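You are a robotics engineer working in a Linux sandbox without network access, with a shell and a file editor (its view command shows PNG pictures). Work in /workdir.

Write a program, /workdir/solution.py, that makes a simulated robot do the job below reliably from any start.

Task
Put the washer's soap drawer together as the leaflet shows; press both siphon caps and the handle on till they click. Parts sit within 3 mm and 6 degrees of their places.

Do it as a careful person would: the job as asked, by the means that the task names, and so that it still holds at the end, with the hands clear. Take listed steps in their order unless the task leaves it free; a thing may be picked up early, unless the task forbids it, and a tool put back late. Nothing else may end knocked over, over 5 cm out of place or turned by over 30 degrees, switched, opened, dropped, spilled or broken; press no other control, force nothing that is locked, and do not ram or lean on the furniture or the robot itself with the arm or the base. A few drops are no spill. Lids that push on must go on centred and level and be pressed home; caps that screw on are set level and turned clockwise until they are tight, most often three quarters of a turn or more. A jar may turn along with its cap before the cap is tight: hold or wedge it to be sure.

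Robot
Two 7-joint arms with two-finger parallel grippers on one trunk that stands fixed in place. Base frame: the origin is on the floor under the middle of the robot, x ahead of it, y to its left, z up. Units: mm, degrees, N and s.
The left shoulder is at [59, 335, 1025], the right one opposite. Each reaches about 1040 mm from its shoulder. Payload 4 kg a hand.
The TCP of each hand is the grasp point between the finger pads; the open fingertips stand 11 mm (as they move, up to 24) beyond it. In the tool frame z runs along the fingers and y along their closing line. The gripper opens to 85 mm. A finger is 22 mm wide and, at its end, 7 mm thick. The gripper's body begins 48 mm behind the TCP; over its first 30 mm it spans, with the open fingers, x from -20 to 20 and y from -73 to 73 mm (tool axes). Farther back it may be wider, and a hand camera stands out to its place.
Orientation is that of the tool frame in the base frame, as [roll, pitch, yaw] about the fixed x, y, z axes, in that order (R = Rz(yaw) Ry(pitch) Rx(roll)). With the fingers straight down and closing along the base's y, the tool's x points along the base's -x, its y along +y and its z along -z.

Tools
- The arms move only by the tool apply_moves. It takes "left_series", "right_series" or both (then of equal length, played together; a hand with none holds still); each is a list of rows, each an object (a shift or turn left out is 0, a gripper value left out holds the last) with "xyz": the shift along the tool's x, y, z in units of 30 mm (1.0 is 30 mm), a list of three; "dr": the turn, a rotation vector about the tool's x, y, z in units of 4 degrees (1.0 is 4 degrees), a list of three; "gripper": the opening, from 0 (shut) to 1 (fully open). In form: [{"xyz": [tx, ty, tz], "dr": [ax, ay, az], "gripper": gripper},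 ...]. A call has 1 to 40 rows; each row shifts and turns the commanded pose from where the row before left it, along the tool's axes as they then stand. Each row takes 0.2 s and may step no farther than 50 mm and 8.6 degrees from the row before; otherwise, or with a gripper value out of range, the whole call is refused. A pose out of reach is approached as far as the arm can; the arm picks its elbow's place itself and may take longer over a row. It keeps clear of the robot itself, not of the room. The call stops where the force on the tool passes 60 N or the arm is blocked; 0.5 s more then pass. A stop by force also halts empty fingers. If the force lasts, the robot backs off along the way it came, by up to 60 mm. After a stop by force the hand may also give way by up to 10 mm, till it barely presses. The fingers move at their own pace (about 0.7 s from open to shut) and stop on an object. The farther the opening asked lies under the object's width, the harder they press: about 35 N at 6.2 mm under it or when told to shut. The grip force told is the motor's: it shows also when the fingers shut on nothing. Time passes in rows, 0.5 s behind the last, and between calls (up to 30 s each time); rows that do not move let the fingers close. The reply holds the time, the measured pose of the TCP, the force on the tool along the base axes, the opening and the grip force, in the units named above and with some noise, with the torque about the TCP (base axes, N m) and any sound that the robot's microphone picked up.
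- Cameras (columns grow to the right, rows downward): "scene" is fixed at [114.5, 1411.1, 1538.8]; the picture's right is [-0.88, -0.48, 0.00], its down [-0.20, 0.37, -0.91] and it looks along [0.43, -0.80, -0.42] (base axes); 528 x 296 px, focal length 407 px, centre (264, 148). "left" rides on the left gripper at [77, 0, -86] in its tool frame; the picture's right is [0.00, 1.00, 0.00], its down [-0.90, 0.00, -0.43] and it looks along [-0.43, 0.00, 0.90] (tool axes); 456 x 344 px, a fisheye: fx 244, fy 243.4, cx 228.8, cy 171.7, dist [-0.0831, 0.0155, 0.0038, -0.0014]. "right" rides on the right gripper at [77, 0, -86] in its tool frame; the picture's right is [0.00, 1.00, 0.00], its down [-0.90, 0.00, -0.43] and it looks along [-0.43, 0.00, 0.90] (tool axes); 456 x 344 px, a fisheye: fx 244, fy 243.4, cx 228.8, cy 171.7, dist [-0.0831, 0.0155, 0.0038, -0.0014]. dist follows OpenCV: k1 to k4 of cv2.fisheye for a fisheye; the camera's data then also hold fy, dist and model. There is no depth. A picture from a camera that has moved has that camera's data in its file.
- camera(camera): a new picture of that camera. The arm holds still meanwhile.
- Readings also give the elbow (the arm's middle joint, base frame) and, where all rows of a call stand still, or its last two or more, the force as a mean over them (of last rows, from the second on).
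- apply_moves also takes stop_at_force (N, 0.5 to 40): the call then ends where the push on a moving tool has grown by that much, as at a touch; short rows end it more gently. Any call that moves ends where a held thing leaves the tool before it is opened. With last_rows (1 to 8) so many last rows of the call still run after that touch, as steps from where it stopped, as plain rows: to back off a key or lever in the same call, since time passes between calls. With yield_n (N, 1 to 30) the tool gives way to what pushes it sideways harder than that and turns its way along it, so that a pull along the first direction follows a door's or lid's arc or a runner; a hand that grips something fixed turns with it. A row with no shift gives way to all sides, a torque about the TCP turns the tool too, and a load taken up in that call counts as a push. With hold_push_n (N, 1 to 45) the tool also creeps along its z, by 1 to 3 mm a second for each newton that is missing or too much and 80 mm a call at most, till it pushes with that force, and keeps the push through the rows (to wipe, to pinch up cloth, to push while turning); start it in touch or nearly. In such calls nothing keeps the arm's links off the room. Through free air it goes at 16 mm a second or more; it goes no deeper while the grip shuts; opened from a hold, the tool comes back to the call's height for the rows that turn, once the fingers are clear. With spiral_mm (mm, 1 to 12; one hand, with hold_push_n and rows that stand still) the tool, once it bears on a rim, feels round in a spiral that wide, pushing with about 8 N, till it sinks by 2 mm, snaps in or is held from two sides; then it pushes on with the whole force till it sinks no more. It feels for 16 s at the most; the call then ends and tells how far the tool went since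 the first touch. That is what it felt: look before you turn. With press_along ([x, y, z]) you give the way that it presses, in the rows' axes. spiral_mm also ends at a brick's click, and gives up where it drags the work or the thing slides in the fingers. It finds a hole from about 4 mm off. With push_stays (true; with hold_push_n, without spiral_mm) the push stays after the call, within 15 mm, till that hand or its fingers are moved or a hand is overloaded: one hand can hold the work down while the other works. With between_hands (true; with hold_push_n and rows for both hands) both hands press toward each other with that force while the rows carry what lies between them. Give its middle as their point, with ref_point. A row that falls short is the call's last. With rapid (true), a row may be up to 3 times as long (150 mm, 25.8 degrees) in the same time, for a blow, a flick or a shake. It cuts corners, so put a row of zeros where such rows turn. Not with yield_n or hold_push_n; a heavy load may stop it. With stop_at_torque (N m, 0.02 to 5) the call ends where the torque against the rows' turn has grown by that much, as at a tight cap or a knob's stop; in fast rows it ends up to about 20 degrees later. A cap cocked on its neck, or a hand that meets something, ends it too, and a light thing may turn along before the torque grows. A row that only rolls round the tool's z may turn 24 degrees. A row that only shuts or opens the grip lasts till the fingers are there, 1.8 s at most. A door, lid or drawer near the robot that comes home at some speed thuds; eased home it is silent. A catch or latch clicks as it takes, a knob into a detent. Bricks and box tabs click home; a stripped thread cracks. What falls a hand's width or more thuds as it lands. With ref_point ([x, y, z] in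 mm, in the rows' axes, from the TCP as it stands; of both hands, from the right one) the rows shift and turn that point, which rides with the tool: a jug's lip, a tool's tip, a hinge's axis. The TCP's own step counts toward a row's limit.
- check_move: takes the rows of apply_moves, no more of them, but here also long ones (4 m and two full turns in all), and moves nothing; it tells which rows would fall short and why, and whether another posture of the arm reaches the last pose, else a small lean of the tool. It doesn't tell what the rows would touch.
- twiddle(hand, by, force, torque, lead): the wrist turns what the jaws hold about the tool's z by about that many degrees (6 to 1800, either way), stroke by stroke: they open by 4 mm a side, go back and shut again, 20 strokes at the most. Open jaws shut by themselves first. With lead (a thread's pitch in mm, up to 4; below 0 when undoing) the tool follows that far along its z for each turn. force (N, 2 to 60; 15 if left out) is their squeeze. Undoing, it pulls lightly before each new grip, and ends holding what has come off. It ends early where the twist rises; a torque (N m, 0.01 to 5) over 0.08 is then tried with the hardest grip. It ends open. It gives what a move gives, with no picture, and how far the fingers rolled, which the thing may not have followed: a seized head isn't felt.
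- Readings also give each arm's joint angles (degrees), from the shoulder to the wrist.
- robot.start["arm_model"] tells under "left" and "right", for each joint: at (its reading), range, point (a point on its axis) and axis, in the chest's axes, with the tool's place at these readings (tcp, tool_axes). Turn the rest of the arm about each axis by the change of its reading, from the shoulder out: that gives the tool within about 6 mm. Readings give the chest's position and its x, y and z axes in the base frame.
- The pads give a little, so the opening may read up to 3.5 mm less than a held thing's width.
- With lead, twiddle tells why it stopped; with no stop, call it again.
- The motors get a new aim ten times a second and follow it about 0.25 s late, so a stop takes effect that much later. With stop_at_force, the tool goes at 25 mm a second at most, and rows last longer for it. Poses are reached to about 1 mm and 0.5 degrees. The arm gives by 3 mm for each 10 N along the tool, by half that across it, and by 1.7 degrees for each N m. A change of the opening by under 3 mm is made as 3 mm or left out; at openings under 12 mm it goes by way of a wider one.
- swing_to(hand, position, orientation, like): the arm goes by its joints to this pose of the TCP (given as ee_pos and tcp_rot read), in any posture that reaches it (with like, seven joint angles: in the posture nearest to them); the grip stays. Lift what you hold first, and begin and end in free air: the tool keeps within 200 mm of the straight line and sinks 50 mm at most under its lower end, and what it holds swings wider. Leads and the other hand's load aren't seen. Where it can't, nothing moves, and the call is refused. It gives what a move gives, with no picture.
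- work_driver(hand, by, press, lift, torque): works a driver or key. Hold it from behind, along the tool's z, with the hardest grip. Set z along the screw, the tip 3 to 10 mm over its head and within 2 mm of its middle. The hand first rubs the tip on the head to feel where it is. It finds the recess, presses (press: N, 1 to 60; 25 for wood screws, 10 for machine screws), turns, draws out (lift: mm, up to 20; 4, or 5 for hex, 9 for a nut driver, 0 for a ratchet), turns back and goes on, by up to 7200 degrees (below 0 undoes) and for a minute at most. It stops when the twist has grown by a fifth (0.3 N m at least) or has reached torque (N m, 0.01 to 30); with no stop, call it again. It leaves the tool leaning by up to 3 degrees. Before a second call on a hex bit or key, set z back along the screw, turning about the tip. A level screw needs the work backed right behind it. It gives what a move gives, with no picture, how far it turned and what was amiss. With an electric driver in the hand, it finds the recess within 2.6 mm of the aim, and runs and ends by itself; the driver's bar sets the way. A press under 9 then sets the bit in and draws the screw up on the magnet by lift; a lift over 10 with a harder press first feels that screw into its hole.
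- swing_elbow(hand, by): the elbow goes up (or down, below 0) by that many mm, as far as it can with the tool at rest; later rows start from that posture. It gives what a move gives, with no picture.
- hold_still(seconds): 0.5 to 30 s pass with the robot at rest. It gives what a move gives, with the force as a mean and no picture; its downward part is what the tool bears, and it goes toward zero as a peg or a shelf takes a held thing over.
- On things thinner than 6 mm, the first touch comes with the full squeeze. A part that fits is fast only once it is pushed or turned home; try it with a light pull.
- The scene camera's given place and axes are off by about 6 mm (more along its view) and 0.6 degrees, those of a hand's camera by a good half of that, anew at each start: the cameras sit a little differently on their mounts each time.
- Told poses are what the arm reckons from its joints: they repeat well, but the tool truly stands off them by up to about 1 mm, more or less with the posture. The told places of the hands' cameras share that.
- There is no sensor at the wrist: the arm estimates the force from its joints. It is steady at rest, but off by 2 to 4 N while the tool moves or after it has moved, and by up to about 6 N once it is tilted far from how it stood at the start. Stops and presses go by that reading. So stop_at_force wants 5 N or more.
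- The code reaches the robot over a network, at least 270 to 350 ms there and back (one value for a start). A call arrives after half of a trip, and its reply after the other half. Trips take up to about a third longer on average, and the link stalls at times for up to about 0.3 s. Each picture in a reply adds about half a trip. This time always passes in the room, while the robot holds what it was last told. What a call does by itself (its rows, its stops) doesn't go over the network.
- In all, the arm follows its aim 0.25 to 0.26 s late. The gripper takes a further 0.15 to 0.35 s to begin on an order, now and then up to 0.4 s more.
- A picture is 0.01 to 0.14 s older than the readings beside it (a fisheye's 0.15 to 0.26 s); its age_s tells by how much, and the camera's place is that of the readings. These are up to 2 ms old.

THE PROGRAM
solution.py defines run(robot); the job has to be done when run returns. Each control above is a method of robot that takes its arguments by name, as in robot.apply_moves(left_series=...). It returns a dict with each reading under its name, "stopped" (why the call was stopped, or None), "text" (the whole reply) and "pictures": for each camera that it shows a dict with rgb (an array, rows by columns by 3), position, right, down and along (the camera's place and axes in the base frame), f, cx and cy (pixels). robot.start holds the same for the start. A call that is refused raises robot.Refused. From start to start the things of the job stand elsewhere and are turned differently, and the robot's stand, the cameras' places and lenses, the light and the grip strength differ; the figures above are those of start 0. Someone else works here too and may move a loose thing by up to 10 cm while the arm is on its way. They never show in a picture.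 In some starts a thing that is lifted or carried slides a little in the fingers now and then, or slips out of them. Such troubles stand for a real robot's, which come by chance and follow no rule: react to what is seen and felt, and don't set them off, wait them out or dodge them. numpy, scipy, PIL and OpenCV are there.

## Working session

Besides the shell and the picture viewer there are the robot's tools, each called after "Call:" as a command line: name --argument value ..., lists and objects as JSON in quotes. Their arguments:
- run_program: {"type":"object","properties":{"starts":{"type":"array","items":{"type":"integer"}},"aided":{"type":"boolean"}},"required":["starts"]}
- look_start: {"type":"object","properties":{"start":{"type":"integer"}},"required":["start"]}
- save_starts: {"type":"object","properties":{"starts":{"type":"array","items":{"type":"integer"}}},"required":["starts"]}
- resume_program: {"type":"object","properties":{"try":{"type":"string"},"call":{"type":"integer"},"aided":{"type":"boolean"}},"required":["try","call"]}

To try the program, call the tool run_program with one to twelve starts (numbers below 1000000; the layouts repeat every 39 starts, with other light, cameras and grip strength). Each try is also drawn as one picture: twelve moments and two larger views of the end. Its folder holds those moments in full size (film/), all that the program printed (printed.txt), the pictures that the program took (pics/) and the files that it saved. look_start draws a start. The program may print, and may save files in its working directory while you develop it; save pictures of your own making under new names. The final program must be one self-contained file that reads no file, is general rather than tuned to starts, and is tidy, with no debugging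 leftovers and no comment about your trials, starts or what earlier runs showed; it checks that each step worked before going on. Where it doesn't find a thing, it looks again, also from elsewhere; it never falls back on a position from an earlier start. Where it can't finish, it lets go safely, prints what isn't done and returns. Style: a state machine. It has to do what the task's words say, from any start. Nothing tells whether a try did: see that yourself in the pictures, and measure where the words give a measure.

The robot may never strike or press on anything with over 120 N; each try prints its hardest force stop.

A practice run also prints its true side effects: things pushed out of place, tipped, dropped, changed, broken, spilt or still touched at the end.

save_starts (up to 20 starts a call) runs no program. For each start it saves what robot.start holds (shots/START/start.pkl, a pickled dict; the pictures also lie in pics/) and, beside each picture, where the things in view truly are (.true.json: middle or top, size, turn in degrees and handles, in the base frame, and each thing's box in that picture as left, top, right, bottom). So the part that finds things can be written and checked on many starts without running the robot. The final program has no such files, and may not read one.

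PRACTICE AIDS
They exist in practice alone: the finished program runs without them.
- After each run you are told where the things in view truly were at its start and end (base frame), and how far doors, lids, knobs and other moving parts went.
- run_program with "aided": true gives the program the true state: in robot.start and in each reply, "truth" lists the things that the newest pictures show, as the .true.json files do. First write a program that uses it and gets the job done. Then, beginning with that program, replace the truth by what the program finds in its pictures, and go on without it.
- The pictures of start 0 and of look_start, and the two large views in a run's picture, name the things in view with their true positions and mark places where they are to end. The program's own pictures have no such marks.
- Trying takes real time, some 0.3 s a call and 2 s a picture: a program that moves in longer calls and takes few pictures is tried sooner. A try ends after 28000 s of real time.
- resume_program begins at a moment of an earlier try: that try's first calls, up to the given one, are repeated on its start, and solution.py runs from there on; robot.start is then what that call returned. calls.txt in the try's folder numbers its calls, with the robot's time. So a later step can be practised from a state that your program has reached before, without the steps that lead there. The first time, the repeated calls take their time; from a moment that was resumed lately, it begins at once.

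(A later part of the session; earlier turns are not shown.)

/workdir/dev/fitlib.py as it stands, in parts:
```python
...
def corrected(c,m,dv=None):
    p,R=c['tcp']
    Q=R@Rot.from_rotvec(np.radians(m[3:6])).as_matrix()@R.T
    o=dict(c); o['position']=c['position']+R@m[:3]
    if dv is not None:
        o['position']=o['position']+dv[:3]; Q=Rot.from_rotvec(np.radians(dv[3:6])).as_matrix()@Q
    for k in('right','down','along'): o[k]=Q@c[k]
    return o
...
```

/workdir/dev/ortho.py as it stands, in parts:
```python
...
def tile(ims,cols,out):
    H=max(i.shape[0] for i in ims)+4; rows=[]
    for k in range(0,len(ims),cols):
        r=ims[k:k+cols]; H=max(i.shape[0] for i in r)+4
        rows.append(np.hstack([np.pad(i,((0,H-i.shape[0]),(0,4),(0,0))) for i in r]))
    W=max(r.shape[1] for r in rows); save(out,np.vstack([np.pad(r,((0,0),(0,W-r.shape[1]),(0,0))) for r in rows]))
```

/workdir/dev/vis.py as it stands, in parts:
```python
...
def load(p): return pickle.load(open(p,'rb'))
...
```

View /workdir/tmp/a.png

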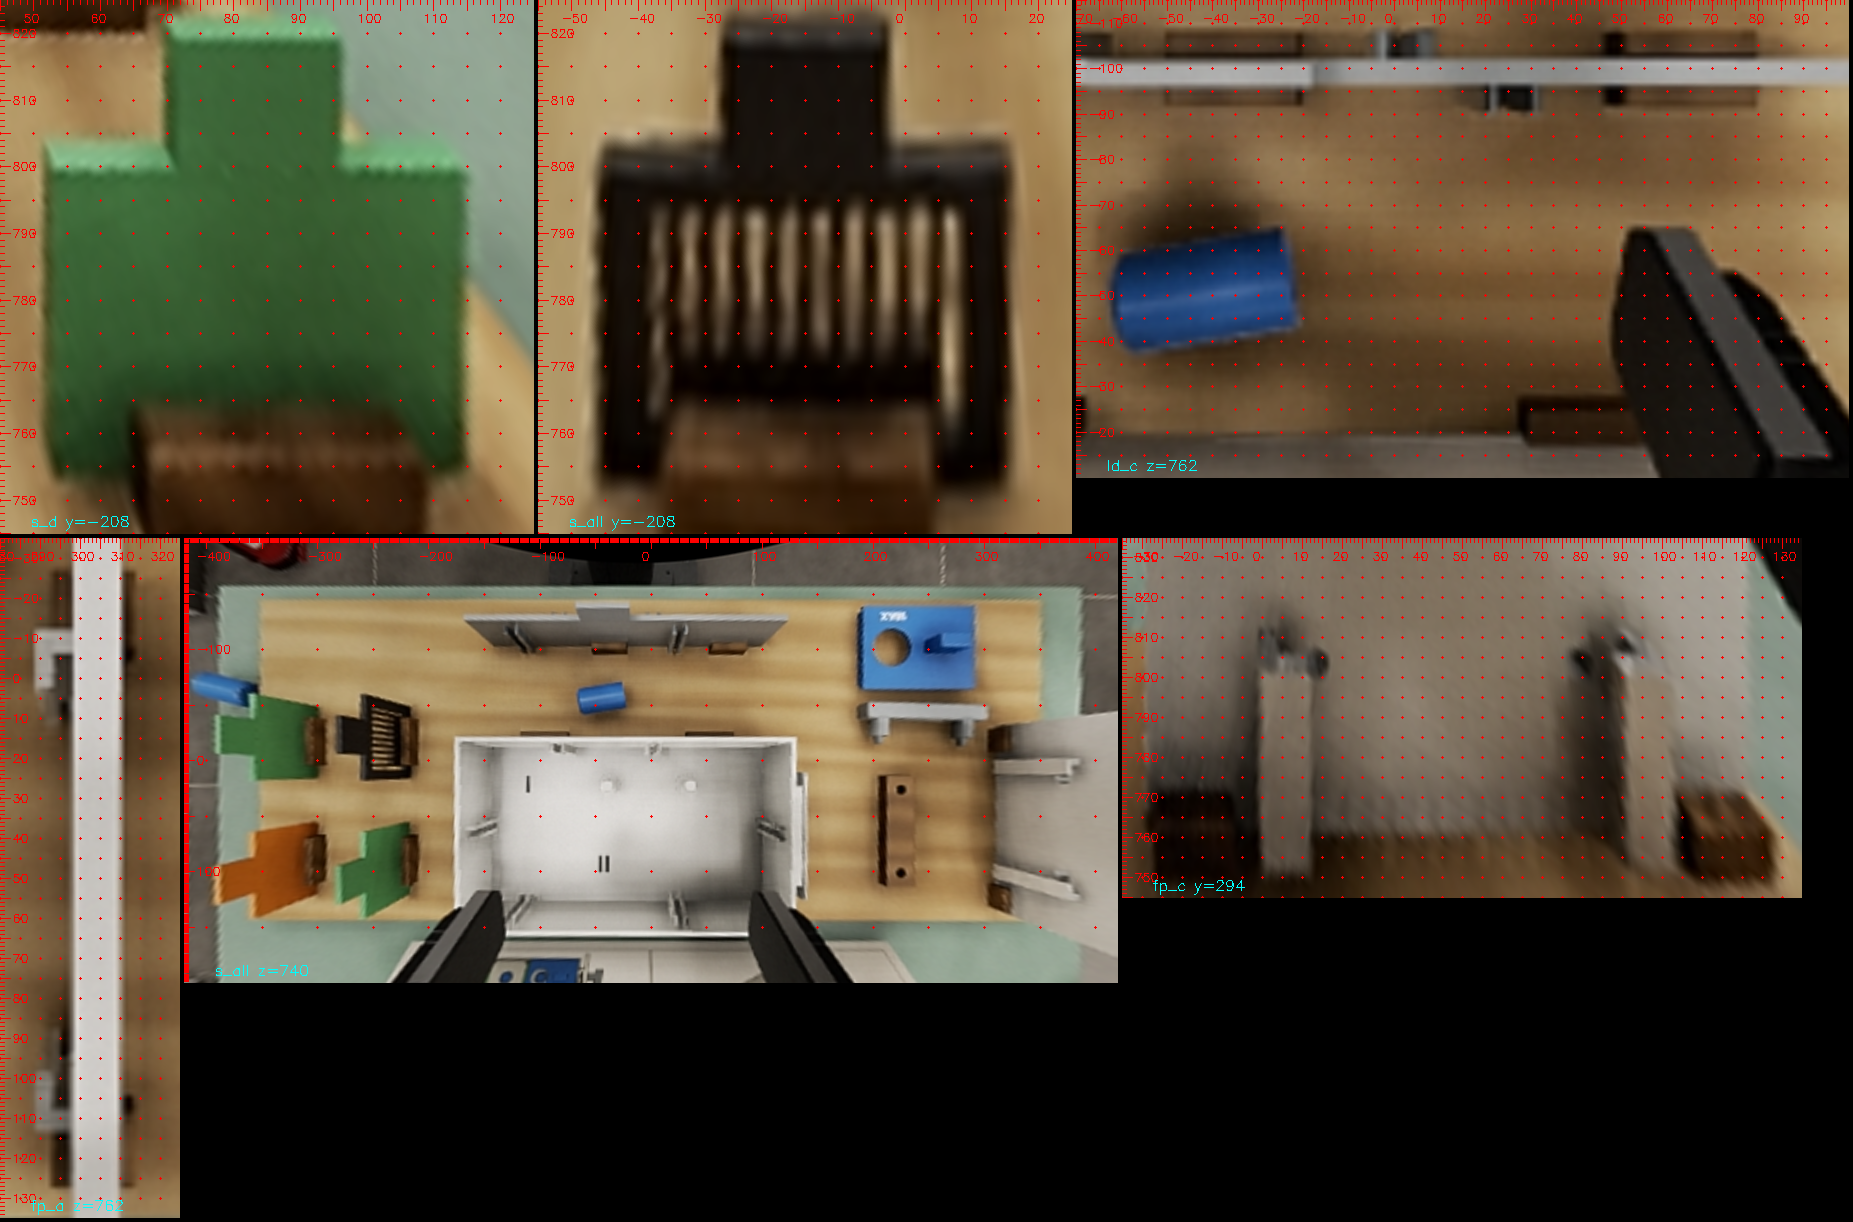

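```bash
mkdir -p /workdir/src; cd /workdir/src; cat > 10_head.py <<'EOF'
"""Puts the washer's soap drawer together in the order of the leaflet.

Every part is found in the hand cameras' pictures by fitting its drawing to them, and is
measured again in the fingers, just over its place, before it is put in.  A state machine
(class Job) takes each part through find, take, aim, fit and check.  Units: mm, degrees, N.
"""
import itertools
from functools import lru_cache

import cv2
import numpy as np
from scipy.spatial import cKDTree
from scipy.spatial.transform import Rotation


class Trouble(Exception):
    """A step did not work out; the state machine looks again."""


# ------------------------------------------------------------------ poses (4 x 4 matrices)

X, Y, Z = np.eye(3)


def unit(vector):
    return vector / (np.linalg.norm(vector, axis=-1, keepdims=True) + 1e-12)


def pose(position=(0, 0, 0), axes=np.eye(3)):
    result = np.eye(4)
    result[:3, :3], result[:3, 3] = axes, position
    return result


def shift(x=0.0, y=0.0, z=0.0):
    return pose((x, y, z))


def turn(axis, degrees, about=np.zeros(3)):
    axes = Rotation.from_rotvec(unit(np.asarray(axis, float)) * degrees, degrees=True).as_matrix()
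    return pose(about - axes @ about, axes)


def inverse(frame):
    return pose(-frame[:3, :3].T @ frame[:3, 3], frame[:3, :3].T)


def carry(frame, points):
    return np.asarray(points, float) @ frame[:3, :3].T + frame[:3, 3]


def nudge(steps):
    """Pose, or poses, of six numbers each: a shift and a rotation vector."""
    steps = np.asarray(steps, float)
    result = np.tile(np.eye(4), steps.shape[:-1] + (1, 1))
    result[..., :3, :3] = Rotation.from_rotvec(steps[..., 3:], degrees=True).as_matrix()
    result[..., :3, 3] = steps[..., :3]
    return result


def offset(origin, frame):
    """The six numbers that lead from one pose to another, in the axes of the first."""
    step = inverse(origin) @ frame
    return np.r_[step[:3, 3], Rotation.from_matrix(step[:3, :3]).as_rotvec(degrees=True)]


def apart(one, other):
    """Distance and angle between two poses."""
    step = offset(one, other)
    return np.linalg.norm(step[:3]), np.linalg.norm(step[3:])


def angle(one, other):
    return np.degrees(np.arccos(np.clip(unit(one) @ unit(other), -1, 1)))


def frame_of(position, z_axis, y_hint):
    z_axis = unit(np.asarray(z_axis, float))
    x_axis = unit(np.cross(y_hint, z_axis))
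    return pose(position, np.column_stack([x_axis, np.cross(z_axis, x_axis), z_axis]))


def heading(azimuth, elevation=0.0):
    a, e = np.radians([azimuth, elevation])
    return np.array([np.cos(a) * np.cos(e), np.sin(a) * np.cos(e), np.sin(e)])


EOF
cat > 20_shapes.py <<'EOF'
# ------------------------------------------------------------------ shapes

def spread(low, high, spacing):
    count = max(1, int(round((high - low) / spacing)))
    return low + (np.arange(count) + 0.5) * (high - low) / count, (high - low) / count


def circle(radius, spacing):
    turns, _ = spread(0, 2 * np.pi, min(spacing / radius, 0.5))
    return np.column_stack([np.cos(turns), np.sin(turns), 0 * turns])


class Shape:
    """Boxes (x0, x1, y0, y1, z0, z1), rods along z (x, y, z0, z1, radius) and the mouths of
    holes (middle, outward normal, radius)."""

    def __init__(self, boxes=(), rods=(), holes=(), spacing=3.0):
        self.boxes = np.sort(np.array(boxes, float).reshape(-1, 3, 2), axis=2)
        self.rods, self.holes, self.spacing = list(rods), list(holes), spacing
        spans = list(self.boxes) + [[(x - r, x + r), (y - r, y + r), (a, b)] for x, y, a, b, r in rods]
        self.low, self.high = np.min(spans, axis=(0, 2)), np.max(spans, axis=(0, 2))
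        self.middle = (self.low + self.high) / 2

    def distance(self, points):
        """Signed distance of points from the surface."""
        best = np.full(len(points), np.inf)
        overs = [np.maximum(box[:, 0] - points, points - box[:, 1]) for box in self.boxes]
        overs += [np.column_stack([np.hypot(points[:, 0] - x, points[:, 1] - y) - r,
                                   np.maximum(a - points[:, 2], points[:, 2] - b)])
                  for x, y, a, b, r in self.rods]
        for over in overs:
            best = np.minimum(best, np.linalg.norm(np.maximum(over, 0), axis=1) + np.minimum(over.max(1), 0))
        return best

    def entry(self, eye, rays, grown=0.0):
        """How far each ray from the eye runs before it enters the shape."""
        def slabs(low, high, reciprocal):
            first, second = (low - grown - eye) * reciprocal, (high + grown - eye) * reciprocal
            return np.minimum(first, second), np.maximum(first, second)

        result = np.full(len(rays), np.inf)
        reciprocal = 1 / np.where(np.abs(rays) < 1e-9, 1e-9, rays)
        near, far = slabs(self.low, self.high, reciprocal)
        close = np.flatnonzero((near.max(1) < far.min(1)) & (far.min(1) > 0))
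        rays, reciprocal, best = rays[close], reciprocal[close], result[close]
        spans = []
        for box in self.boxes:
            near, far = slabs(box[:, 0], box[:, 1], reciprocal)
            spans.append((near.max(1), far.min(1)))
        for x, y, a, b, r in self.rods:
            near, far = slabs(np.full(3, a), np.full(3, b), reciprocal)
            start, square = eye[:2] - (x, y), (rays[:, :2] ** 2).sum(1) + 1e-12
            mid = -(rays[:, :2] @ start) / square
            half = np.sqrt(np.maximum(mid ** 2 - (start @ start - (r + grown) ** 2) / square, 0))
            spans.append((np.maximum(near[:, 2], mid - half), np.minimum(far[:, 2], mid + half)))
        for near, far in spans:
            best = np.where((near < far) & (near > 0), np.minimum(best, near), best)
        result[close] = best
        return result

    @cached_property
    def skin(self):
        """Points on the surface, and their normals scaled by the area each stands for."""
        points, normals = [], []
        for box, axis, side in itertools.product(self.boxes, range(3), (0, 1)):
            lines = [([box[k, side]], 1.0) if k == axis else spread(*box[k], self.spacing) for k in range(3)]
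            points.append(np.array(list(itertools.product(*[line for line, _ in lines]))))
            area = np.prod([step for _, step in lines])
            normals.append(np.tile(np.eye(3)[axis] * (2 * side - 1) * area, (len(points[-1]), 1)))
        for x, y, a, b, r in self.rods:
            heights, step = spread(a, b, self.spacing)
            ring = circle(r, self.spacing)
            points += [ring * r + (x, y, z) for z in heights]
            normals += [ring * 2 * np.pi * r / len(ring) * step] * len(heights)
            radii, step = spread(0, r, self.spacing)
            for radius, (z, sign) in itertools.product(radii, ((a, -1), (b, 1))):
                ring = circle(radius, self.spacing)
                points.append(ring * radius + (x, y, z))
                normals.append(np.tile(Z * sign * 2 * np.pi * radius / len(ring) * step, (len(ring), 1)))
        points, normals = np.vstack(points), np.vstack(normals)
        keep = self.distance(points + 0.1 * unit(normals)) > 0.05
        return points[keep], normals[keep]

    @cached_property
    def creases(self):
        """Points on the sharp outer edges, with the normals of the faces that meet there."""
        found = []
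        for box, axis, i, j in itertools.product(self.boxes, range(3), (0, 1), (0, 1)):
            a, b = (axis + 1) % 3, (axis + 2) % 3
            line, _ = spread(*box[axis], self.spacing * 0.7)
            points = np.zeros((len(line), 3))
            points[:, axis], points[:, a], points[:, b] = line, box[a, i], box[b, j]
            found.append(np.broadcast_arrays(points, np.eye(3)[a] * (2 * i - 1), np.eye(3)[b] * (2 * j - 1)))
        for x, y, a, b, r in self.rods:
            ring = circle(r, self.spacing * 0.5)
            found += [np.broadcast_arrays(ring * r + (x, y, z), ring, Z * sign) for z, sign in ((a, -1), (b, 1))]
        points, first, second = (np.vstack(column) for column in zip(*found))
        keep = np.all([self.distance(points + 0.2 * side) > 0.05
                       for side in (first + second, first - second, second - first)], axis=0)
        found = [(points[keep], first[keep], second[keep])]
        for middle, normal, r in self.holes:
            ring = circle(r, self.spacing * 0.5) @ frame_of(middle, normal, (1, 2, 3))[:3, :3].T
            found.append(np.broadcast_arrays(ring * r + middle, -ring, np.asarray(normal, float)))
        return [np.vstack(column) for column in zip(*found)]

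    @cached_property
    def hull(self):
        """Points that stand for the shape when it is kept clear of other things."""
        return np.vstack([self.skin[0], self.creases[0]])

    def edges(self, eye):
        """Edge points that face the eye, their directions, and which lie on the outline."""
        points, first, second = self.creases
        facing = [((eye - points) * normal).sum(1) > 0 for normal in (first, second)]
        keep = facing[0] | facing[1]
        found = [(points[keep], np.cross(first, second)[keep], (facing[0] ^ facing[1])[keep])]
        for x, y, a, b, r in self.rods:
            toward = np.r_[eye[:2] - (x, y), 0]
            share = min(r / (np.linalg.norm(toward) + 1e-9), 1.0)
            heights, _ = spread(a, b, self.spacing * 0.5)
            for sign in (-1, 1):
                normal = unit(toward) * share + np.cross(Z, unit(toward)) * sign * np.sqrt(1 - share ** 2)
                line = normal * r + (x, y, 0) + heights[:, None] * Z
                line = line[self.distance(line + 0.2 * normal) > 0.05]
                found.append((line, np.tile(Z, (len(line), 1)), np.ones(len(line), bool)))
        return [np.concatenate(column) for column in zip(*found)]


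class Body:
    """A shape at a place in the base frame."""

    def __init__(self, shape, place, colour=None):
        self.shape, self.pose, self.colour = shape, place, colour

    @property
    def middle(self):
        return carry(self.pose, self.shape.middle)

    def entry(self, eye, rays, grown=0.0):
        return self.shape.entry(carry(inverse(self.pose), eye), rays @ self.pose[:3, :3], grown)


def clearance(points, bodies, enough=12.0):
    """The least distance from the points to the bodies, told up to 'enough'."""
    least = enough
    for body in bodies:
        local = carry(inverse(body.pose), points)
        local = local[((local > body.shape.low - least) & (local < body.shape.high + least)).all(1)]
        if len(local):
            least = min(least, body.shape.distance(local).min())
    return least


def mirrored(boxes, axis):
    boxes = np.array(boxes, float).reshape(-1, 3, 2)
    twins = boxes.copy()
    twins[:, axis] *= -1
    return [box.ravel() for box in np.vstack([boxes, twins])]


def cheeks(x, y, length, inner, outer, height, along=0):
    """Two blocks with a gap between them that runs along x (0) or y (1)."""
    spans = [[(-length / 2, length / 2), (side * inner, side * outer)] for side in (-1, 1)]
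    return [(*np.add(span[along], x), *np.add(span[1 - along], y), *height) for span in spans]


# ------------------------------------------------------------------ the drawings of the kit
# The board's frame lies in the middle of its top, with the leaflet toward +x and the drawer's
# front toward +y.  The frames of the parts lie in the middle of their feet.

NEAR_SLOTS, FAR_SLOTS, ROW = (20, -50), (40, -85), 34
POSTS = ((-ROW, 50), (-ROW, -15))
FLOOR, RIM, POST_TOP = 4.0, 56.0, 30.0
CAP_LENGTH, CAP_RADIUS = 38.0, 11.0
HOLE_HEIGHT, PEG_LENGTH = 46.0, 7.0
PLATE_RACKS = ((-15, -290), (85, -210), (-15, -210), (85, -290))

BOARD = Shape([(-140, 140, -340, 340, -10, 0)], spacing=6)
TABLE = Shape([(-155, 480, -385, 385, -40, -10)], spacing=20)
RACKS = Shape(
    [box for x, y in PLATE_RACKS for box in cheeks(x, y, 40, 2.5, 8.5, (0, 12))]
    + [box for y in (-35, 65) for box in cheeks(-100, y, 30, 2.5, 8.5, (0, 12), along=1)]
    + [box for x in (-15, 115) for box in cheeks(x, 304, 24, 4.5, 10.5, (0, 14))]
    + [box for y in (-90, 50) for box in cheeks(55, y, 40, 70.5, 76.5, (0, 12), along=1)]
    + [(25, 85, -146.5, -140.5, 0, 12), (13, 107, 198, 222, 0, 10)])
LEAFLET = Shape([(0, 4, -210, 210, 0, 305)], spacing=8)
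LEAFLET_STANDS = shift(163, 0, -10) @ turn(Y, 30)
SHELL = Shape(
    mirrored([(66, 70, -120, 120, 0, RIM)], 0) + mirrored([(-70, 70, 116, 120, 0, RIM)], 1)
    + [(-70, 70, -120, 120, 0, FLOOR), (-35, 35, 120, 124.5, 0, 54), (-45, 45, 124.5, 128, 0, 54),
       (-51, 51, 120, 128, 0, 4)]
    + [box for y in NEAR_SLOTS for box in cheeks(-63, y, 6, 2.5, 5.5, (FLOOR, 48))]
    + [box for y in FAR_SLOTS for box in cheeks(63, y, 6, 2.5, 5.5, (FLOOR, 48))]
    + [box for y in (-113, 113) for box in cheeks(0, y, 6, 2.5, 5.5, (FLOOR, 48), along=1)],
    rods=[(x, y, FLOOR, POST_TOP, 4.2) for x, y in POSTS])
SHELL_STANDS = shift(55, -20)
CAP = Shape(rods=[(0, 0, 0, CAP_LENGTH, CAP_RADIUS)])
LONG_DIVIDER = Shape(
    [(-115.5, 115.5, -2, 2, 0, 52), (-30, 0, -2, 2, 52, 70)]
    + [box for x in NEAR_SLOTS for box in cheeks(x, 5, 6, 2.5, 5.5, (2, 45), along=1)]
    + [box for x in FAR_SLOTS for box in cheeks(x, -5, 6, 2.5, 5.5, (2, 45), along=1)])
PLATE = Shape([(-31.5, 31.5, -2, 2, 0, 50), (-12, 12, -2, 2, 50, 68)], spacing=2.5)
COVER = Shape([(-47, 47, -35, 35, 7, 10), (-29, -5, -5, 5, 10, 26)], holes=[((23, 0, 10), Z, 16)])
PANEL = Shape(
    [(-80, 80, -4, 4, 0, 80)] + mirrored([(45.5, 51, -12, -4, 4, 52), (38, 51, -12, -8.5, 4, 52)], 0),
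    holes=[((x, 4, HOLE_HEIGHT), Y, 3.5) for x in (-35, 35)])
HANDLE = Shape([(-50, 50, -8, 8, 23, 35)], spacing=2.5,
               rods=[rod for x in (-35, 35) for rod in ((x, 0, PEG_LENGTH, 23, 7), (x, 0, 0, PEG_LENGTH, 3))])


# ------------------------------------------------------------------ the hand, in its tool frame

FULL_OPENING = 85.0
EYE = pose((77, 0, -86), np.column_stack([(0, 1, 0), (-0.9013, 0, -0.4332), (-0.4332, 0, 0.9013)]))


def fingertip(opening):
    """How far the fingertips stand beyond the TCP."""
    return np.sqrt(57.0 ** 2 - (opening / 2 - 6.5) ** 2) - 33.0


@lru_cache(maxsize=None)
def hand_shape(opening):
    half, tip = opening / 2, fingertip(opening)
    knuckle, crank = np.array([half + 25, tip - 50]), np.array([56 + opening / 7, -64 - opening * 0.28])
    boxes = [(-11, 11, half, half + 7.5, tip - 37.5, tip), (-8, 8, half, half + 14, tip - 38, tip - 5),
             (-14, 14, half + 2, half + 17, tip - 50, tip - 37), (-14, 14, half + 2, half + 26, tip - 55, tip - 42)]
    for share in np.linspace(0, 1, 6):
        y, z = knuckle + (crank - knuckle) * share
        boxes.append((-14, 14, y - 7, y + 7, z - 7, z + 7))
        y, z = (half + 10) * (1 - share) + 13 * share, (tip - 55) * (1 - share) - 80 * share
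        boxes.append((-19, 19, y - 7, y + 7, z - 7, z + 7))
    return Shape(mirrored(boxes, 1) + [(-20, 20, -28, 28, -70, -48), (-20, 20, -44, 44, -100, -62),
                                       (-59, -30, -16, 16, -122, -79), (62, 99, -17, 17, -115, -79),
                                       (35, 65, -17, 17, -126, -100), (35, 84, -47, 47, -168, -141)],
                 rods=[(0, 0, -320, -98, 42)], spacing=6)


EOF
sed -i 's/from functools import lru_cache/from functools import cached_property, lru_cache/' 10_head.py
cat > 30_vision.py <<'EOF'
# ------------------------------------------------------------------ pictures

STEADY_VIEW = np.array([0.5, 0.5, 0.5, 0.12, 0.12, 0.12])
LOOSE_MOUNT = np.array([3.0, 3.0, 3.0, 0.4, 0.4, 0.4])


def sample(image, pixels, method=cv2.INTER_LINEAR):
    """Values of an image at a two-dimensional array of pixels."""
    pixels = pixels.astype(np.float32)
    return cv2.remap(image, pixels[..., 0], pixels[..., 1], method)


class View:
    """A hand camera's picture, the place it was taken from, and the hands that hide part of it."""

    def __init__(self, picture, arm, hands):
        self.rgb = np.asarray(picture["rgb"], np.float32)
        self.focal = np.array([picture["f"], picture.get("fy", picture["f"])])
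        self.centre = np.array([picture["cx"], picture["cy"]])
        self.lens = np.r_[np.asarray(picture["dist"], float)[::-1], 1.0]
        self.told = pose(picture["position"], np.column_stack([picture[k] for k in ("right", "down", "along")]))
        self.arm, self.hands, self.drift = arm, hands, np.zeros(6)

    @property
    def pose(self):
        return self.told @ nudge(self.arm.mount + self.drift)

    @property
    def eye(self):
        return self.pose[:3, 3]

    def project(self, points):
        local = carry(inverse(self.pose), points)
        across = np.hypot(local[..., 0], local[..., 1]) + 1e-9
        theta = np.minimum(np.arctan2(across, local[..., 2]), 1.5)
        scale = theta * np.polyval(self.lens, theta ** 2) / across
        return self.centre + self.focal * local[..., :2] * scale[..., None]

    def rays(self, pixels):
        flat = (pixels - self.centre) / self.focal
        radius = np.linalg.norm(flat, axis=-1, keepdims=True) + 1e-9
        theta = radius
        for _ in range(8):
            theta = radius / np.polyval(self.lens, theta ** 2)
        return np.concatenate([flat / radius * np.sin(theta), np.cos(theta)], axis=-1) @ self.pose[:3, :3].T

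    def framed(self, pixels, border=4):
        size = np.array(self.rgb.shape[1::-1])
        return (((pixels > border) & (pixels < size - 1 - border)).all(-1)
                & (np.linalg.norm((pixels - self.centre) / self.focal, axis=-1) < 0.95))

    def sees(self, points, bodies):
        """Which of the points lie in the picture with nothing in front of them."""
        eye = self.eye
        rays, reach = unit(points - eye), np.linalg.norm(points - eye, axis=1)
        seen = self.framed(self.project(points))
        for body, grown in [(hand, 1.5) for hand in self.hands] + [(body, -0.1) for body in bodies]:
            seen[seen] = body.entry(eye, rays[seen], grown) > reach[seen] - 0.5
        return seen

    @cached_property
    def grid(self):
        """Every second pixel of every second row."""
        rows, columns = self.rgb.shape[:2]
        return np.stack(np.meshgrid(np.arange(0.5, columns, 2), np.arange(0.5, rows, 2)), axis=-1)

    def covered(self, bodies, grown):
        """Mask of the pixels in which these bodies stand."""
        rays, mask = self.rays(self.grid).reshape(-1, 3), np.zeros(self.grid.shape[:2], bool)
        for body in bodies:
            mask |= np.isfinite(body.entry(self.eye, rays, grown)).reshape(mask.shape)
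        return mask.repeat(2, 0).repeat(2, 1)

    @cached_property
    def blind(self):
        return self.covered(self.hands, 1.0) | ~self.framed(self.grid, 0).repeat(2, 0).repeat(2, 1)

    def likeness(self, colour):
        """For each pixel, from -1 to 1, whether it has this colour."""
        rgb = cv2.GaussianBlur(self.rgb, (0, 0), 0.6) / self.arm.white
        light = rgb.mean(2)
        red, green, blue = np.moveaxis(rgb / (3 * light[..., None] + 0.06), 2, 0)
        greenish, reddish = green - (red + blue) / 2, red - blue
        margins = {
            "wood": ((reddish - 0.12) / 0.04, (light - 0.2) / 0.05),
            "blue": ((-reddish - 0.13) / 0.08,),
            "green": ((greenish - 0.115) / 0.03, (green - red - 0.06) / 0.03),
            "orange": ((red - green - 0.2) / 0.05, (light - 0.1) / 0.04),
            "black": ((0.22 - light) / 0.06, (0.12 - np.abs(reddish)) / 0.04),
            "grey": ((0.085 - np.abs(reddish)) / 0.04, (0.032 - greenish) / 0.015, (light - 0.13) / 0.05),
        }[colour]
        return np.clip(np.min(margins, axis=0), -1, 1).astype(np.float32)

    def evidence(self, colour, known):
        """The likeness, left open where a known body may hide a thing or pass for it."""
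        alike = [body for body in known if body.colour == colour]
        result = self.likeness(colour)
        result[self.covered([body for body in known if body not in alike], 1.0) & (result < 0)] = 0
        result[self.blind | self.covered(alike, 2.0)] = 0
        return result

    def edges(self, body, bodies):
        """The edge points of a body that this picture can show, and their normals in it."""
        points, ways, outline = body.shape.edges(carry(inverse(body.pose), self.eye))
        world = carry(body.pose, points)
        seen = self.sees(world, bodies) & (np.linalg.norm(world - self.eye, axis=1) < 520)
        pixels = self.project(world)
        along = self.project(carry(body.pose, points + 0.5 * ways)) - pixels
        if (seen & outline).any():
            seen &= outline | (cKDTree(pixels[seen & outline]).query(pixels)[0] > 3.5)
        seen &= np.linalg.norm(along, axis=1) > 0.1
        return points[seen], unit(along[seen])[:, ::-1] * (-1, 1)

    def nearest_edges(self, pixels, normals, reach):
        """Along each normal: how far off the likeliest edge lies, and how strong it is."""
        steps = np.arange(-reach - 1, reach + 1.01, 0.25)
        line = pixels[:, None] + normals[:, None] * steps[:, None]
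        beside = (normals[:, ::-1] * (-1, 1))[:, None]
        profile = sum(sample(self.rgb, line + side * beside, cv2.INTER_CUBIC) for side in (-1, 0, 1)) / 3
        slope = np.linalg.norm(profile[:, 4:] - profile[:, :-4], axis=2) / np.sqrt(3)
        before, middle, after, steps = slope[:, :-2], slope[:, 1:-1], slope[:, 2:], steps[3:-3]
        merit = np.where((middle >= before) & (middle > after), middle * np.exp(-(steps / reach) ** 2), 0)
        best = np.arange(len(pixels)), merit.argmax(1)
        curve = np.minimum(before[best] - 2 * middle[best] + after[best], -1e-6)
        distance = steps[best[1]] + np.clip(0.125 * (before[best] - after[best]) / curve, -0.25, 0.25)
        return distance, np.where(merit[best] > 0, middle[best], 0)


def fit_edges(views, free, fixed, others=(), reaches=(4, 3, 2, 1.5, 1.5), mounts=False):
    """Moves the free bodies ({body: how far it may be off, along and about its axes}) and the
    cameras until the edges of the free and the fixed bodies lie on those in the pictures."""
    arms = list({view.arm.name: view.arm for view in views}.values()) if mounts else []
    owners = list(free) + list(views) + arms
    column = {owner: slice(6 * i, 6 * i + 6) for i, owner in enumerate(owners)}
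    spreads = np.concatenate(list(free.values()) + [STEADY_VIEW] * len(views) + [LOOSE_MOUNT] * len(arms))
    state = np.concatenate([np.zeros(6)] * len(free) + [view.drift for view in views] + [arm.mount for arm in arms])
    starts = {body: body.pose @ pose(body.shape.middle) for body in free}
    bodies = list(free) + list(fixed)

    def leverage(frame, points, gradient):
        return np.hstack([gradient @ frame[:3, :3],
                          np.radians(np.cross(points - frame[:3, 3], gradient) @ frame[:3, :3])])

    for round_, reach in enumerate(reaches):
        if round_ % 2 == 0:
            edges = [(view, body, *view.edges(body, bodies + list(others))) for view in views for body in bodies]
        matches = []
        for view, body, points, normals in edges:
            if len(points):
                pixels = view.project(carry(body.pose, points))
                distance, strength = view.nearest_edges(pixels, normals, reach)
                matches.append((view, body, points, normals, pixels + normals * distance[:, None],
                                np.clip((strength - 3) / 15, 0, 1)))
        for _ in range(3):
            normal, pull = np.diag(spreads ** -2.0), -state * spreads ** -2.0
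            for view, body, points, normals, targets, trust in matches:
                world = carry(body.pose, points)
                pixels = view.project(world[None] + np.vstack([np.zeros(3), np.eye(3) * 0.1])[:, None])
                miss = ((targets - pixels[0]) * normals).sum(1)
                gradient = ((pixels[1:] - pixels[0]) * normals).sum(2).T / 0.1
                rows = np.zeros((len(points), len(state)))
                rows[:, column[view]] = -leverage(view.pose, world, gradient)
                if mounts:
                    rows[:, column[view.arm]] = rows[:, column[view]]
                if body in free:
                    rows[:, column[body]] = leverage(pose(body.middle, starts[body][:3, :3]), world, gradient)
                weight = 2 * trust / (1 + (miss / max(0.4, reach / 3)) ** 2) ** 2
                normal += rows.T @ (rows * weight[:, None])
                pull += rows.T @ (weight * miss)
            state = state + np.linalg.solve(normal, pull)
            for body in free:
                body.pose = starts[body] @ nudge(state[column[body]]) @ pose(-body.shape.middle)
            for view in views:
                view.drift = state[column[view]]
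            for arm in arms:
                arm.mount = state[column[arm]]


def support(views, body, others):
    """The share of a body's edges that the pictures bear out, and how many were in sight."""
    hits = []
    for view in views:
        points, normals = view.edges(body, [body] + list(others))
        if len(points):
            distance, strength = view.nearest_edges(view.project(carry(body.pose, points)), normals, 2)
            hits.extend((np.abs(distance) < 0.8) & (strength > 4))
    return (np.mean(hits) if hits else 0.0), len(hits)


def coverage(views, maps, shape, poses):
    """For each pose, how well the shape covers its colour in the pictures (1 at best)."""
    points, normals = shape.skin
    every = max(1, len(points) // 350)
    picks = np.random.default_rng(0).permutation(len(points))[::every]
    world = points[picks] @ poses[:, :3, :3].transpose(0, 2, 1) + poses[:, None, :3, 3]
    normals = normals[picks] @ poses[:, :3, :3].transpose(0, 2, 1)
    gained, usual = 0.0, 0.0
    for view, evidence in zip(views, maps):
        toward = view.eye - world
        area = np.maximum((toward * normals).sum(2), 0) / np.linalg.norm(toward, axis=2) ** 3
        gained = gained + (area * sample(evidence, view.project(world))).sum(1)
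        usual = usual + area.sum(1)
    return gained, usual


def climb(merit, start, spreads, middle, rounds=7, count=120):
    """Random search for the pose of most merit near a start; turns are about 'middle'."""
    random = np.random.default_rng(1)
    best, spreads = np.zeros(6), np.asarray(spreads, float)
    before, after = start @ pose(middle), pose(-middle)
    for round_ in range(rounds):
        steps = best + random.normal(size=(count, 6)) * spreads * 0.68 ** round_
        steps[0] = best
        merits = merit(before @ nudge(steps) @ after)
        best = steps[merits.argmax()]
    return before @ nudge(best) @ after, merits.max()


def overhead(view, image, frame, xs, ys):
    """An image as it falls on the plane z = 0 of a frame; its rows run along x."""
    grid = np.stack(np.meshgrid(xs, ys, [0.0], indexing="ij"), axis=-1)[:, :, 0]
    return sample(image, view.project(carry(frame, grid)))


def find_board(views):
    """The board's rough pose: wood of its size, with the pale shell at its place on it."""
    cell = 8.0
    xs, ys = np.arange(0, 1100, cell), np.arange(-900, 900, cell)
    maps = [np.where(view.blind, 0, view.likeness("wood")).astype(np.float32) for view in views]
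    across, along = np.meshgrid(np.arange(-36, 37) * cell, np.arange(-54, 55) * cell, indexing="ij")
    best = (-1.0, None)
    for height in np.arange(650, 851, 10.0):
        plan = sum(overhead(view, wood, shift(z=height), xs, ys) for view, wood in zip(views, maps))
        for yaw in range(-24, 25, 3):
            x, y, _ = np.moveaxis(carry(turn(Z, -yaw), np.stack([across, along, 0 * along], -1)), -1, 0)
            beyond = np.maximum(np.abs(x) - BOARD.high[0], np.abs(y) - BOARD.high[1])
            pattern = np.where(beyond < -30, 0.2, np.where(beyond < 0, 1.0, np.where(beyond < 30, -1.0, 0.0)))
            pattern[(np.abs(x - SHELL_STANDS[0, 3]) < 60) & (np.abs(y - SHELL_STANDS[1, 3]) < 110)] = -0.5
            match = cv2.matchTemplate(plan, pattern.astype(np.float32), cv2.TM_CCORR) / np.abs(pattern).sum()
            row, column = np.unravel_index(match.argmax(), match.shape)
            if match.max() > best[0]:
                best = match.max(), shift(xs[row + 36], ys[column + 54], height) @ turn(Z, yaw)
    return best[1] if best[0] > 0.3 else None


EOF
cd /workdir/dev; cat > build.py <<'EOF'
import glob,sys
def source(): return ''.join(open(f).read() for f in sorted(glob.glob('/workdir/src/*.py')))
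if __name__=='__main__':
    s=source().rstrip()+'\n'
    open('/workdir/dev/sol.py','w').write(s)
    for f in sys.argv[1:]: s+='\n\n'+open(f).read()
    open('/workdir/solution.py','w').write(s)
EOF
cat > t_board.py <<'EOF'
import build,time,pickle,json
exec(build.source())
class A:
    def __init__(s,n): s.name=n; s.mount=np.zeros(6); s.white=np.full(3,210.,np.float32)
def truth(s):
    T={}
    for c in ['scene','left','right']:
        for t in json.load(open(f'/workdir/shots/{s}/pics/000_{c}.true.json'))['things']: T[(t['name'],tuple(t['centre']))]=t
    return list(T.values())
for s in range(29):
    st=pickle.load(open(f'../shots/{s}/start.pkl','rb'))
    hands=[Body(hand_shape(85),pose(st[h+'_ee_pos'],Rotation.from_euler('xyz',st[h+'_tcp_rot'],degrees=True).as_matrix())) for h in('left','right')]
    V=[View(st['pictures'][h],A(h),hands) for h in('left','right')]
    t=time.time(); B=find_board(V); t1=time.time()
    c=[t for t in truth(s) if 'board' in t['name']][0]['centre']; T=shift(c[0],c[1],750)
    b=Body(BOARD,B); sh=Body(SHELL,B@SHELL_STANDS)
    fit_edges(V,{b:np.array([10,10,10,.01,.01,3])},[],[sh],reaches=(8,6,4,3,2),mounts=True)
    print(s,offset(T,B).round(1),offset(T,b.pose).round(1),round(t1-t,2),round(time.time()-t1,2),support(V,b,[sh]), [V[0].rgb.shape, V[0].focal.round(), V[0].centre])
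EOF
python3 t_board.py
```

```text
0 [  4.  -8. -10.   0.   0.   0.] [ 4.7 -5.3 -9.9 -0.  -0.   0.3] 0.93 0.04 (np.float64(0.8058252427184466), 206) [(344, 456, 3), array([244., 243.]), array([228.8, 171.7])]
1 [  4.  -2. -20.   0.   0.   0.] [  2.1   0.8 -12.   -0.   -0.   -0.3] 0.92 0.04 (np.float64(0.9716312056737588), 282) [(344, 456, 3), array([244., 243.]), array([228.8, 171.7])]
2 [-4. -2.  0.  0.  0.  0.] [ 1.1 -0.4 -4.3 -0.  -0.  -0. ] 0.86 0.04 (np.float64(0.9152542372881356), 354) [(344, 456, 3), array([244., 243.]), array([228.8, 171.7])]
3 [  4.  -4. -10.   0.   0.   0.] [ 1.9 -2.2  1.3 -0.  -0.   0.1] 0.87 0.04 (np.float64(0.9463087248322147), 298) [(344, 456, 3), array([244., 243.]), array([228.8, 171.7])]
4 [0. 2. 0. 0. 0. 0.] [ 0.6  0.  -4.4  0.  -0.  -0. ] 0.87 0.04 (np.float64(0.9973118279569892), 372) [(344, 456, 3), array([244., 243.]), array([228.8, 171.7])]
5 [  2.  -6. -10.   0.   0.   0.] [-0.2 -1.  -5.7 -0.  -0.   0.1] 0.89 0.04 (np.float64(0.8993135011441648), 437) [(344, 456, 3), array([244., 243.]), array([228.8, 171.7])]
6 [  0.   0. -10.   0.   0.   0.] [-1.7 -2.7 -4.4  0.  -0.   0.1] 0.85 0.04 (np.float64(0.8898876404494382), 445) [(344, 456, 3), array([244., 243.]), array([228.8, 171.7])]
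7 [-2. -2.  0.  0.  0.  0.] [-0.9 -5.4  6.7 -0.   0.  -0.5] 0.87 0.04 (np.float64(0.9059633027522935), 436) [(344, 456, 3), array([244., 243.]), array([228.8, 171.7])]
8 [  4.  -6. -20.   0.   0.   0.] [  3.4  -2.6 -11.2  -0.   -0.    0.1] 0.85 0.04 (np.float64(0.932806324110672), 253) [(344, 456, 3), array([244., 243.]), array([228.8, 171.7])]
9 [ 4. -8.  0.  0.  0.  0.] [ 4.9 -3.1 -0.7  0.   0.  -0. ] 0.85 0.04 (np.float64(0.9019073569482289), 367) [(344, 456, 3), array([244., 243.]), array([228.8, 171.7])]
10 [  2.  -2. -10.   0.   0.   0.] [-1.   3.5  0.5 -0.  -0.   0. ] 0.87 0.04 (np.float64(0.9154078549848943), 331) [(344, 456, 3), array([244., 243.]), array([228.8, 171.7])]
11 [  0.  -4. -10.   0.   0.   0.] [ 0.5 -3.6 -1.1  0.   0.   0.1] 0.87 0.04 (np.float64(0.963855421686747), 415) [(344, 456, 3), array([244., 243.]), array([228.8, 171.7])]
12 [  2.   2. -10.   0.   0.   0.] [-2.6  5.8 -0.2 -0.  -0.  -0.2] 0.92 0.04 (np.float64(0.9304347826086956), 460) [(344, 456, 3), array([244., 243.]), array([228.8, 171.7])]
13 [0. 4. 0. 0. 0. 0.] [ 3.9  1.4 -3.8  0.   0.  -0.1] 0.88 0.05 (np.float64(0.965675057208238), 437) [(344, 456, 3), array([244., 243.]), array([228.8, 171.7])]
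14 [2. 0. 0. 0. 0. 0.] [-1.4  2.9 -4.4  0.  -0.   0.2] 0.89 0.04 (np.float64(0.8869346733668342), 398) [(344, 456, 3), array([244., 243.]), array([228.8, 171.7])]
15 [-4.  4.  0.  0.  0.  0.] [ 0.9  2.4 -7.4 -0.  -0.   0. ] 0.87 0.04 (np.float64(0.9316455696202531), 395) [(344, 456, 3), array([244., 243.]), array([228.8, 171.7])]
16 [  6.  -6. -10.   0.   0.   0.] [ 0.7 -1.4 -0.5 -0.  -0.  -0.1] 0.96 0.06 (np.float64(0.8791208791208791), 455) [(344, 456, 3), array([244., 243.]), array([228.8, 171.7])]
17 [ -2.  -2. -10.   0.   0.   0.] [  3.9   0.5 -13.9   0.    0.   -0.2] 0.89 0.04 (np.float64(0.952112676056338), 355) [(344, 456, 3), array([244., 243.]), array([228.8, 171.7])]
18 [ -4.   2. -10.   0.   0.   0.] [-0.2  1.4 -3.  -0.   0.  -0.2] 0.9 0.04 (np.float64(0.9221105527638191), 398) [(344, 456, 3), array([244., 243.]), array([228.8, 171.7])]
19 [ -2.  -8. -10.   0.   0.   0.] [ 0.  -3.5 -7.9 -0.   0.  -0.1] 0.9 0.04 (np.float64(0.9253012048192771), 415) [(344, 456, 3), array([244., 243.]), array([228.8, 171.7])]
20 [  4.   2. -10.   0.   0.   0.] [  6.2   5.1 -15.4  -0.    0.    0.4] 0.91 0.04 (np.float64(0.873972602739726), 365) [(344, 456, 3), array([244., 243.]), array([228.8, 171.7])]
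21 [  0.  -6. -10.   0.   0.   0.] [-1.  -0.3 -2.7  0.   0.  -0.1] 0.9 0.04 (np.float64(0.9755501222493888), 409) [(344, 456, 3), array([244., 243.]), array([228.8, 171.7])]
22 [ 2. -2. 10.  0.  0.  0.] [ 2.8 -1.3  6.5 -0.   0.  -0.3] 0.89 0.04 (np.float64(0.8423529411764706), 425) [(344, 456, 3), array([244., 243.]), array([228.8, 171.7])]
23 [ -2.   2. -10.   0.   0.   0.] [-2.7 -0.7  3.4 -0.   0.  -0.1] 0.88 0.04 (np.float64(0.9055793991416309), 466) [(344, 456, 3), array([244., 243.]), array([228.8, 171.7])]
24 [ 0. -6.  0.  0.  0.  0.] [-2.5 -2.   0.6  0.  -0.   0.1] 0.91 0.04 (np.float64(0.8989690721649485), 485) [(344, 456, 3), array([244., 243.]), array([228.8, 171.7])]
25 [ 0. -6.  0.  0.  0.  0.] [-1.5 -1.4 -8.1 -0.  -0.   0.2] 0.89 0.04 (np.float64(0.9014492753623189), 345) [(344, 456, 3), array([244., 243.]), array([228.8, 171.7])]
26 [-6. -6.  0.  0.  0.  0.] [-8.8 -5.7 22.2 -0.  -0.   0.3] 0.89 0.04 (np.float64(0.8507795100222717), 449) [(344, 456, 3), array([244., 243.]), array([228.8, 171.7])]
27 [  0.  -4. -10.   0.   0.   0.] [ 1.4 -1.9 -3.1 -0.  -0.   0. ] 0.9 0.04 (np.float64(0.9348441926345609), 353) [(344, 456, 3), array([244., 243.]), array([228.8, 171.7])]
28 [ 0. -4.  0.  0.  0.  0.] [ 1.  -4.3  0.  -0.  -0.   0. ] 0.9 0.05 (np.float64(0.9288990825688074), 436) [(344, 456, 3), array([244., 243.]), array([228.8, 171.7])]
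```

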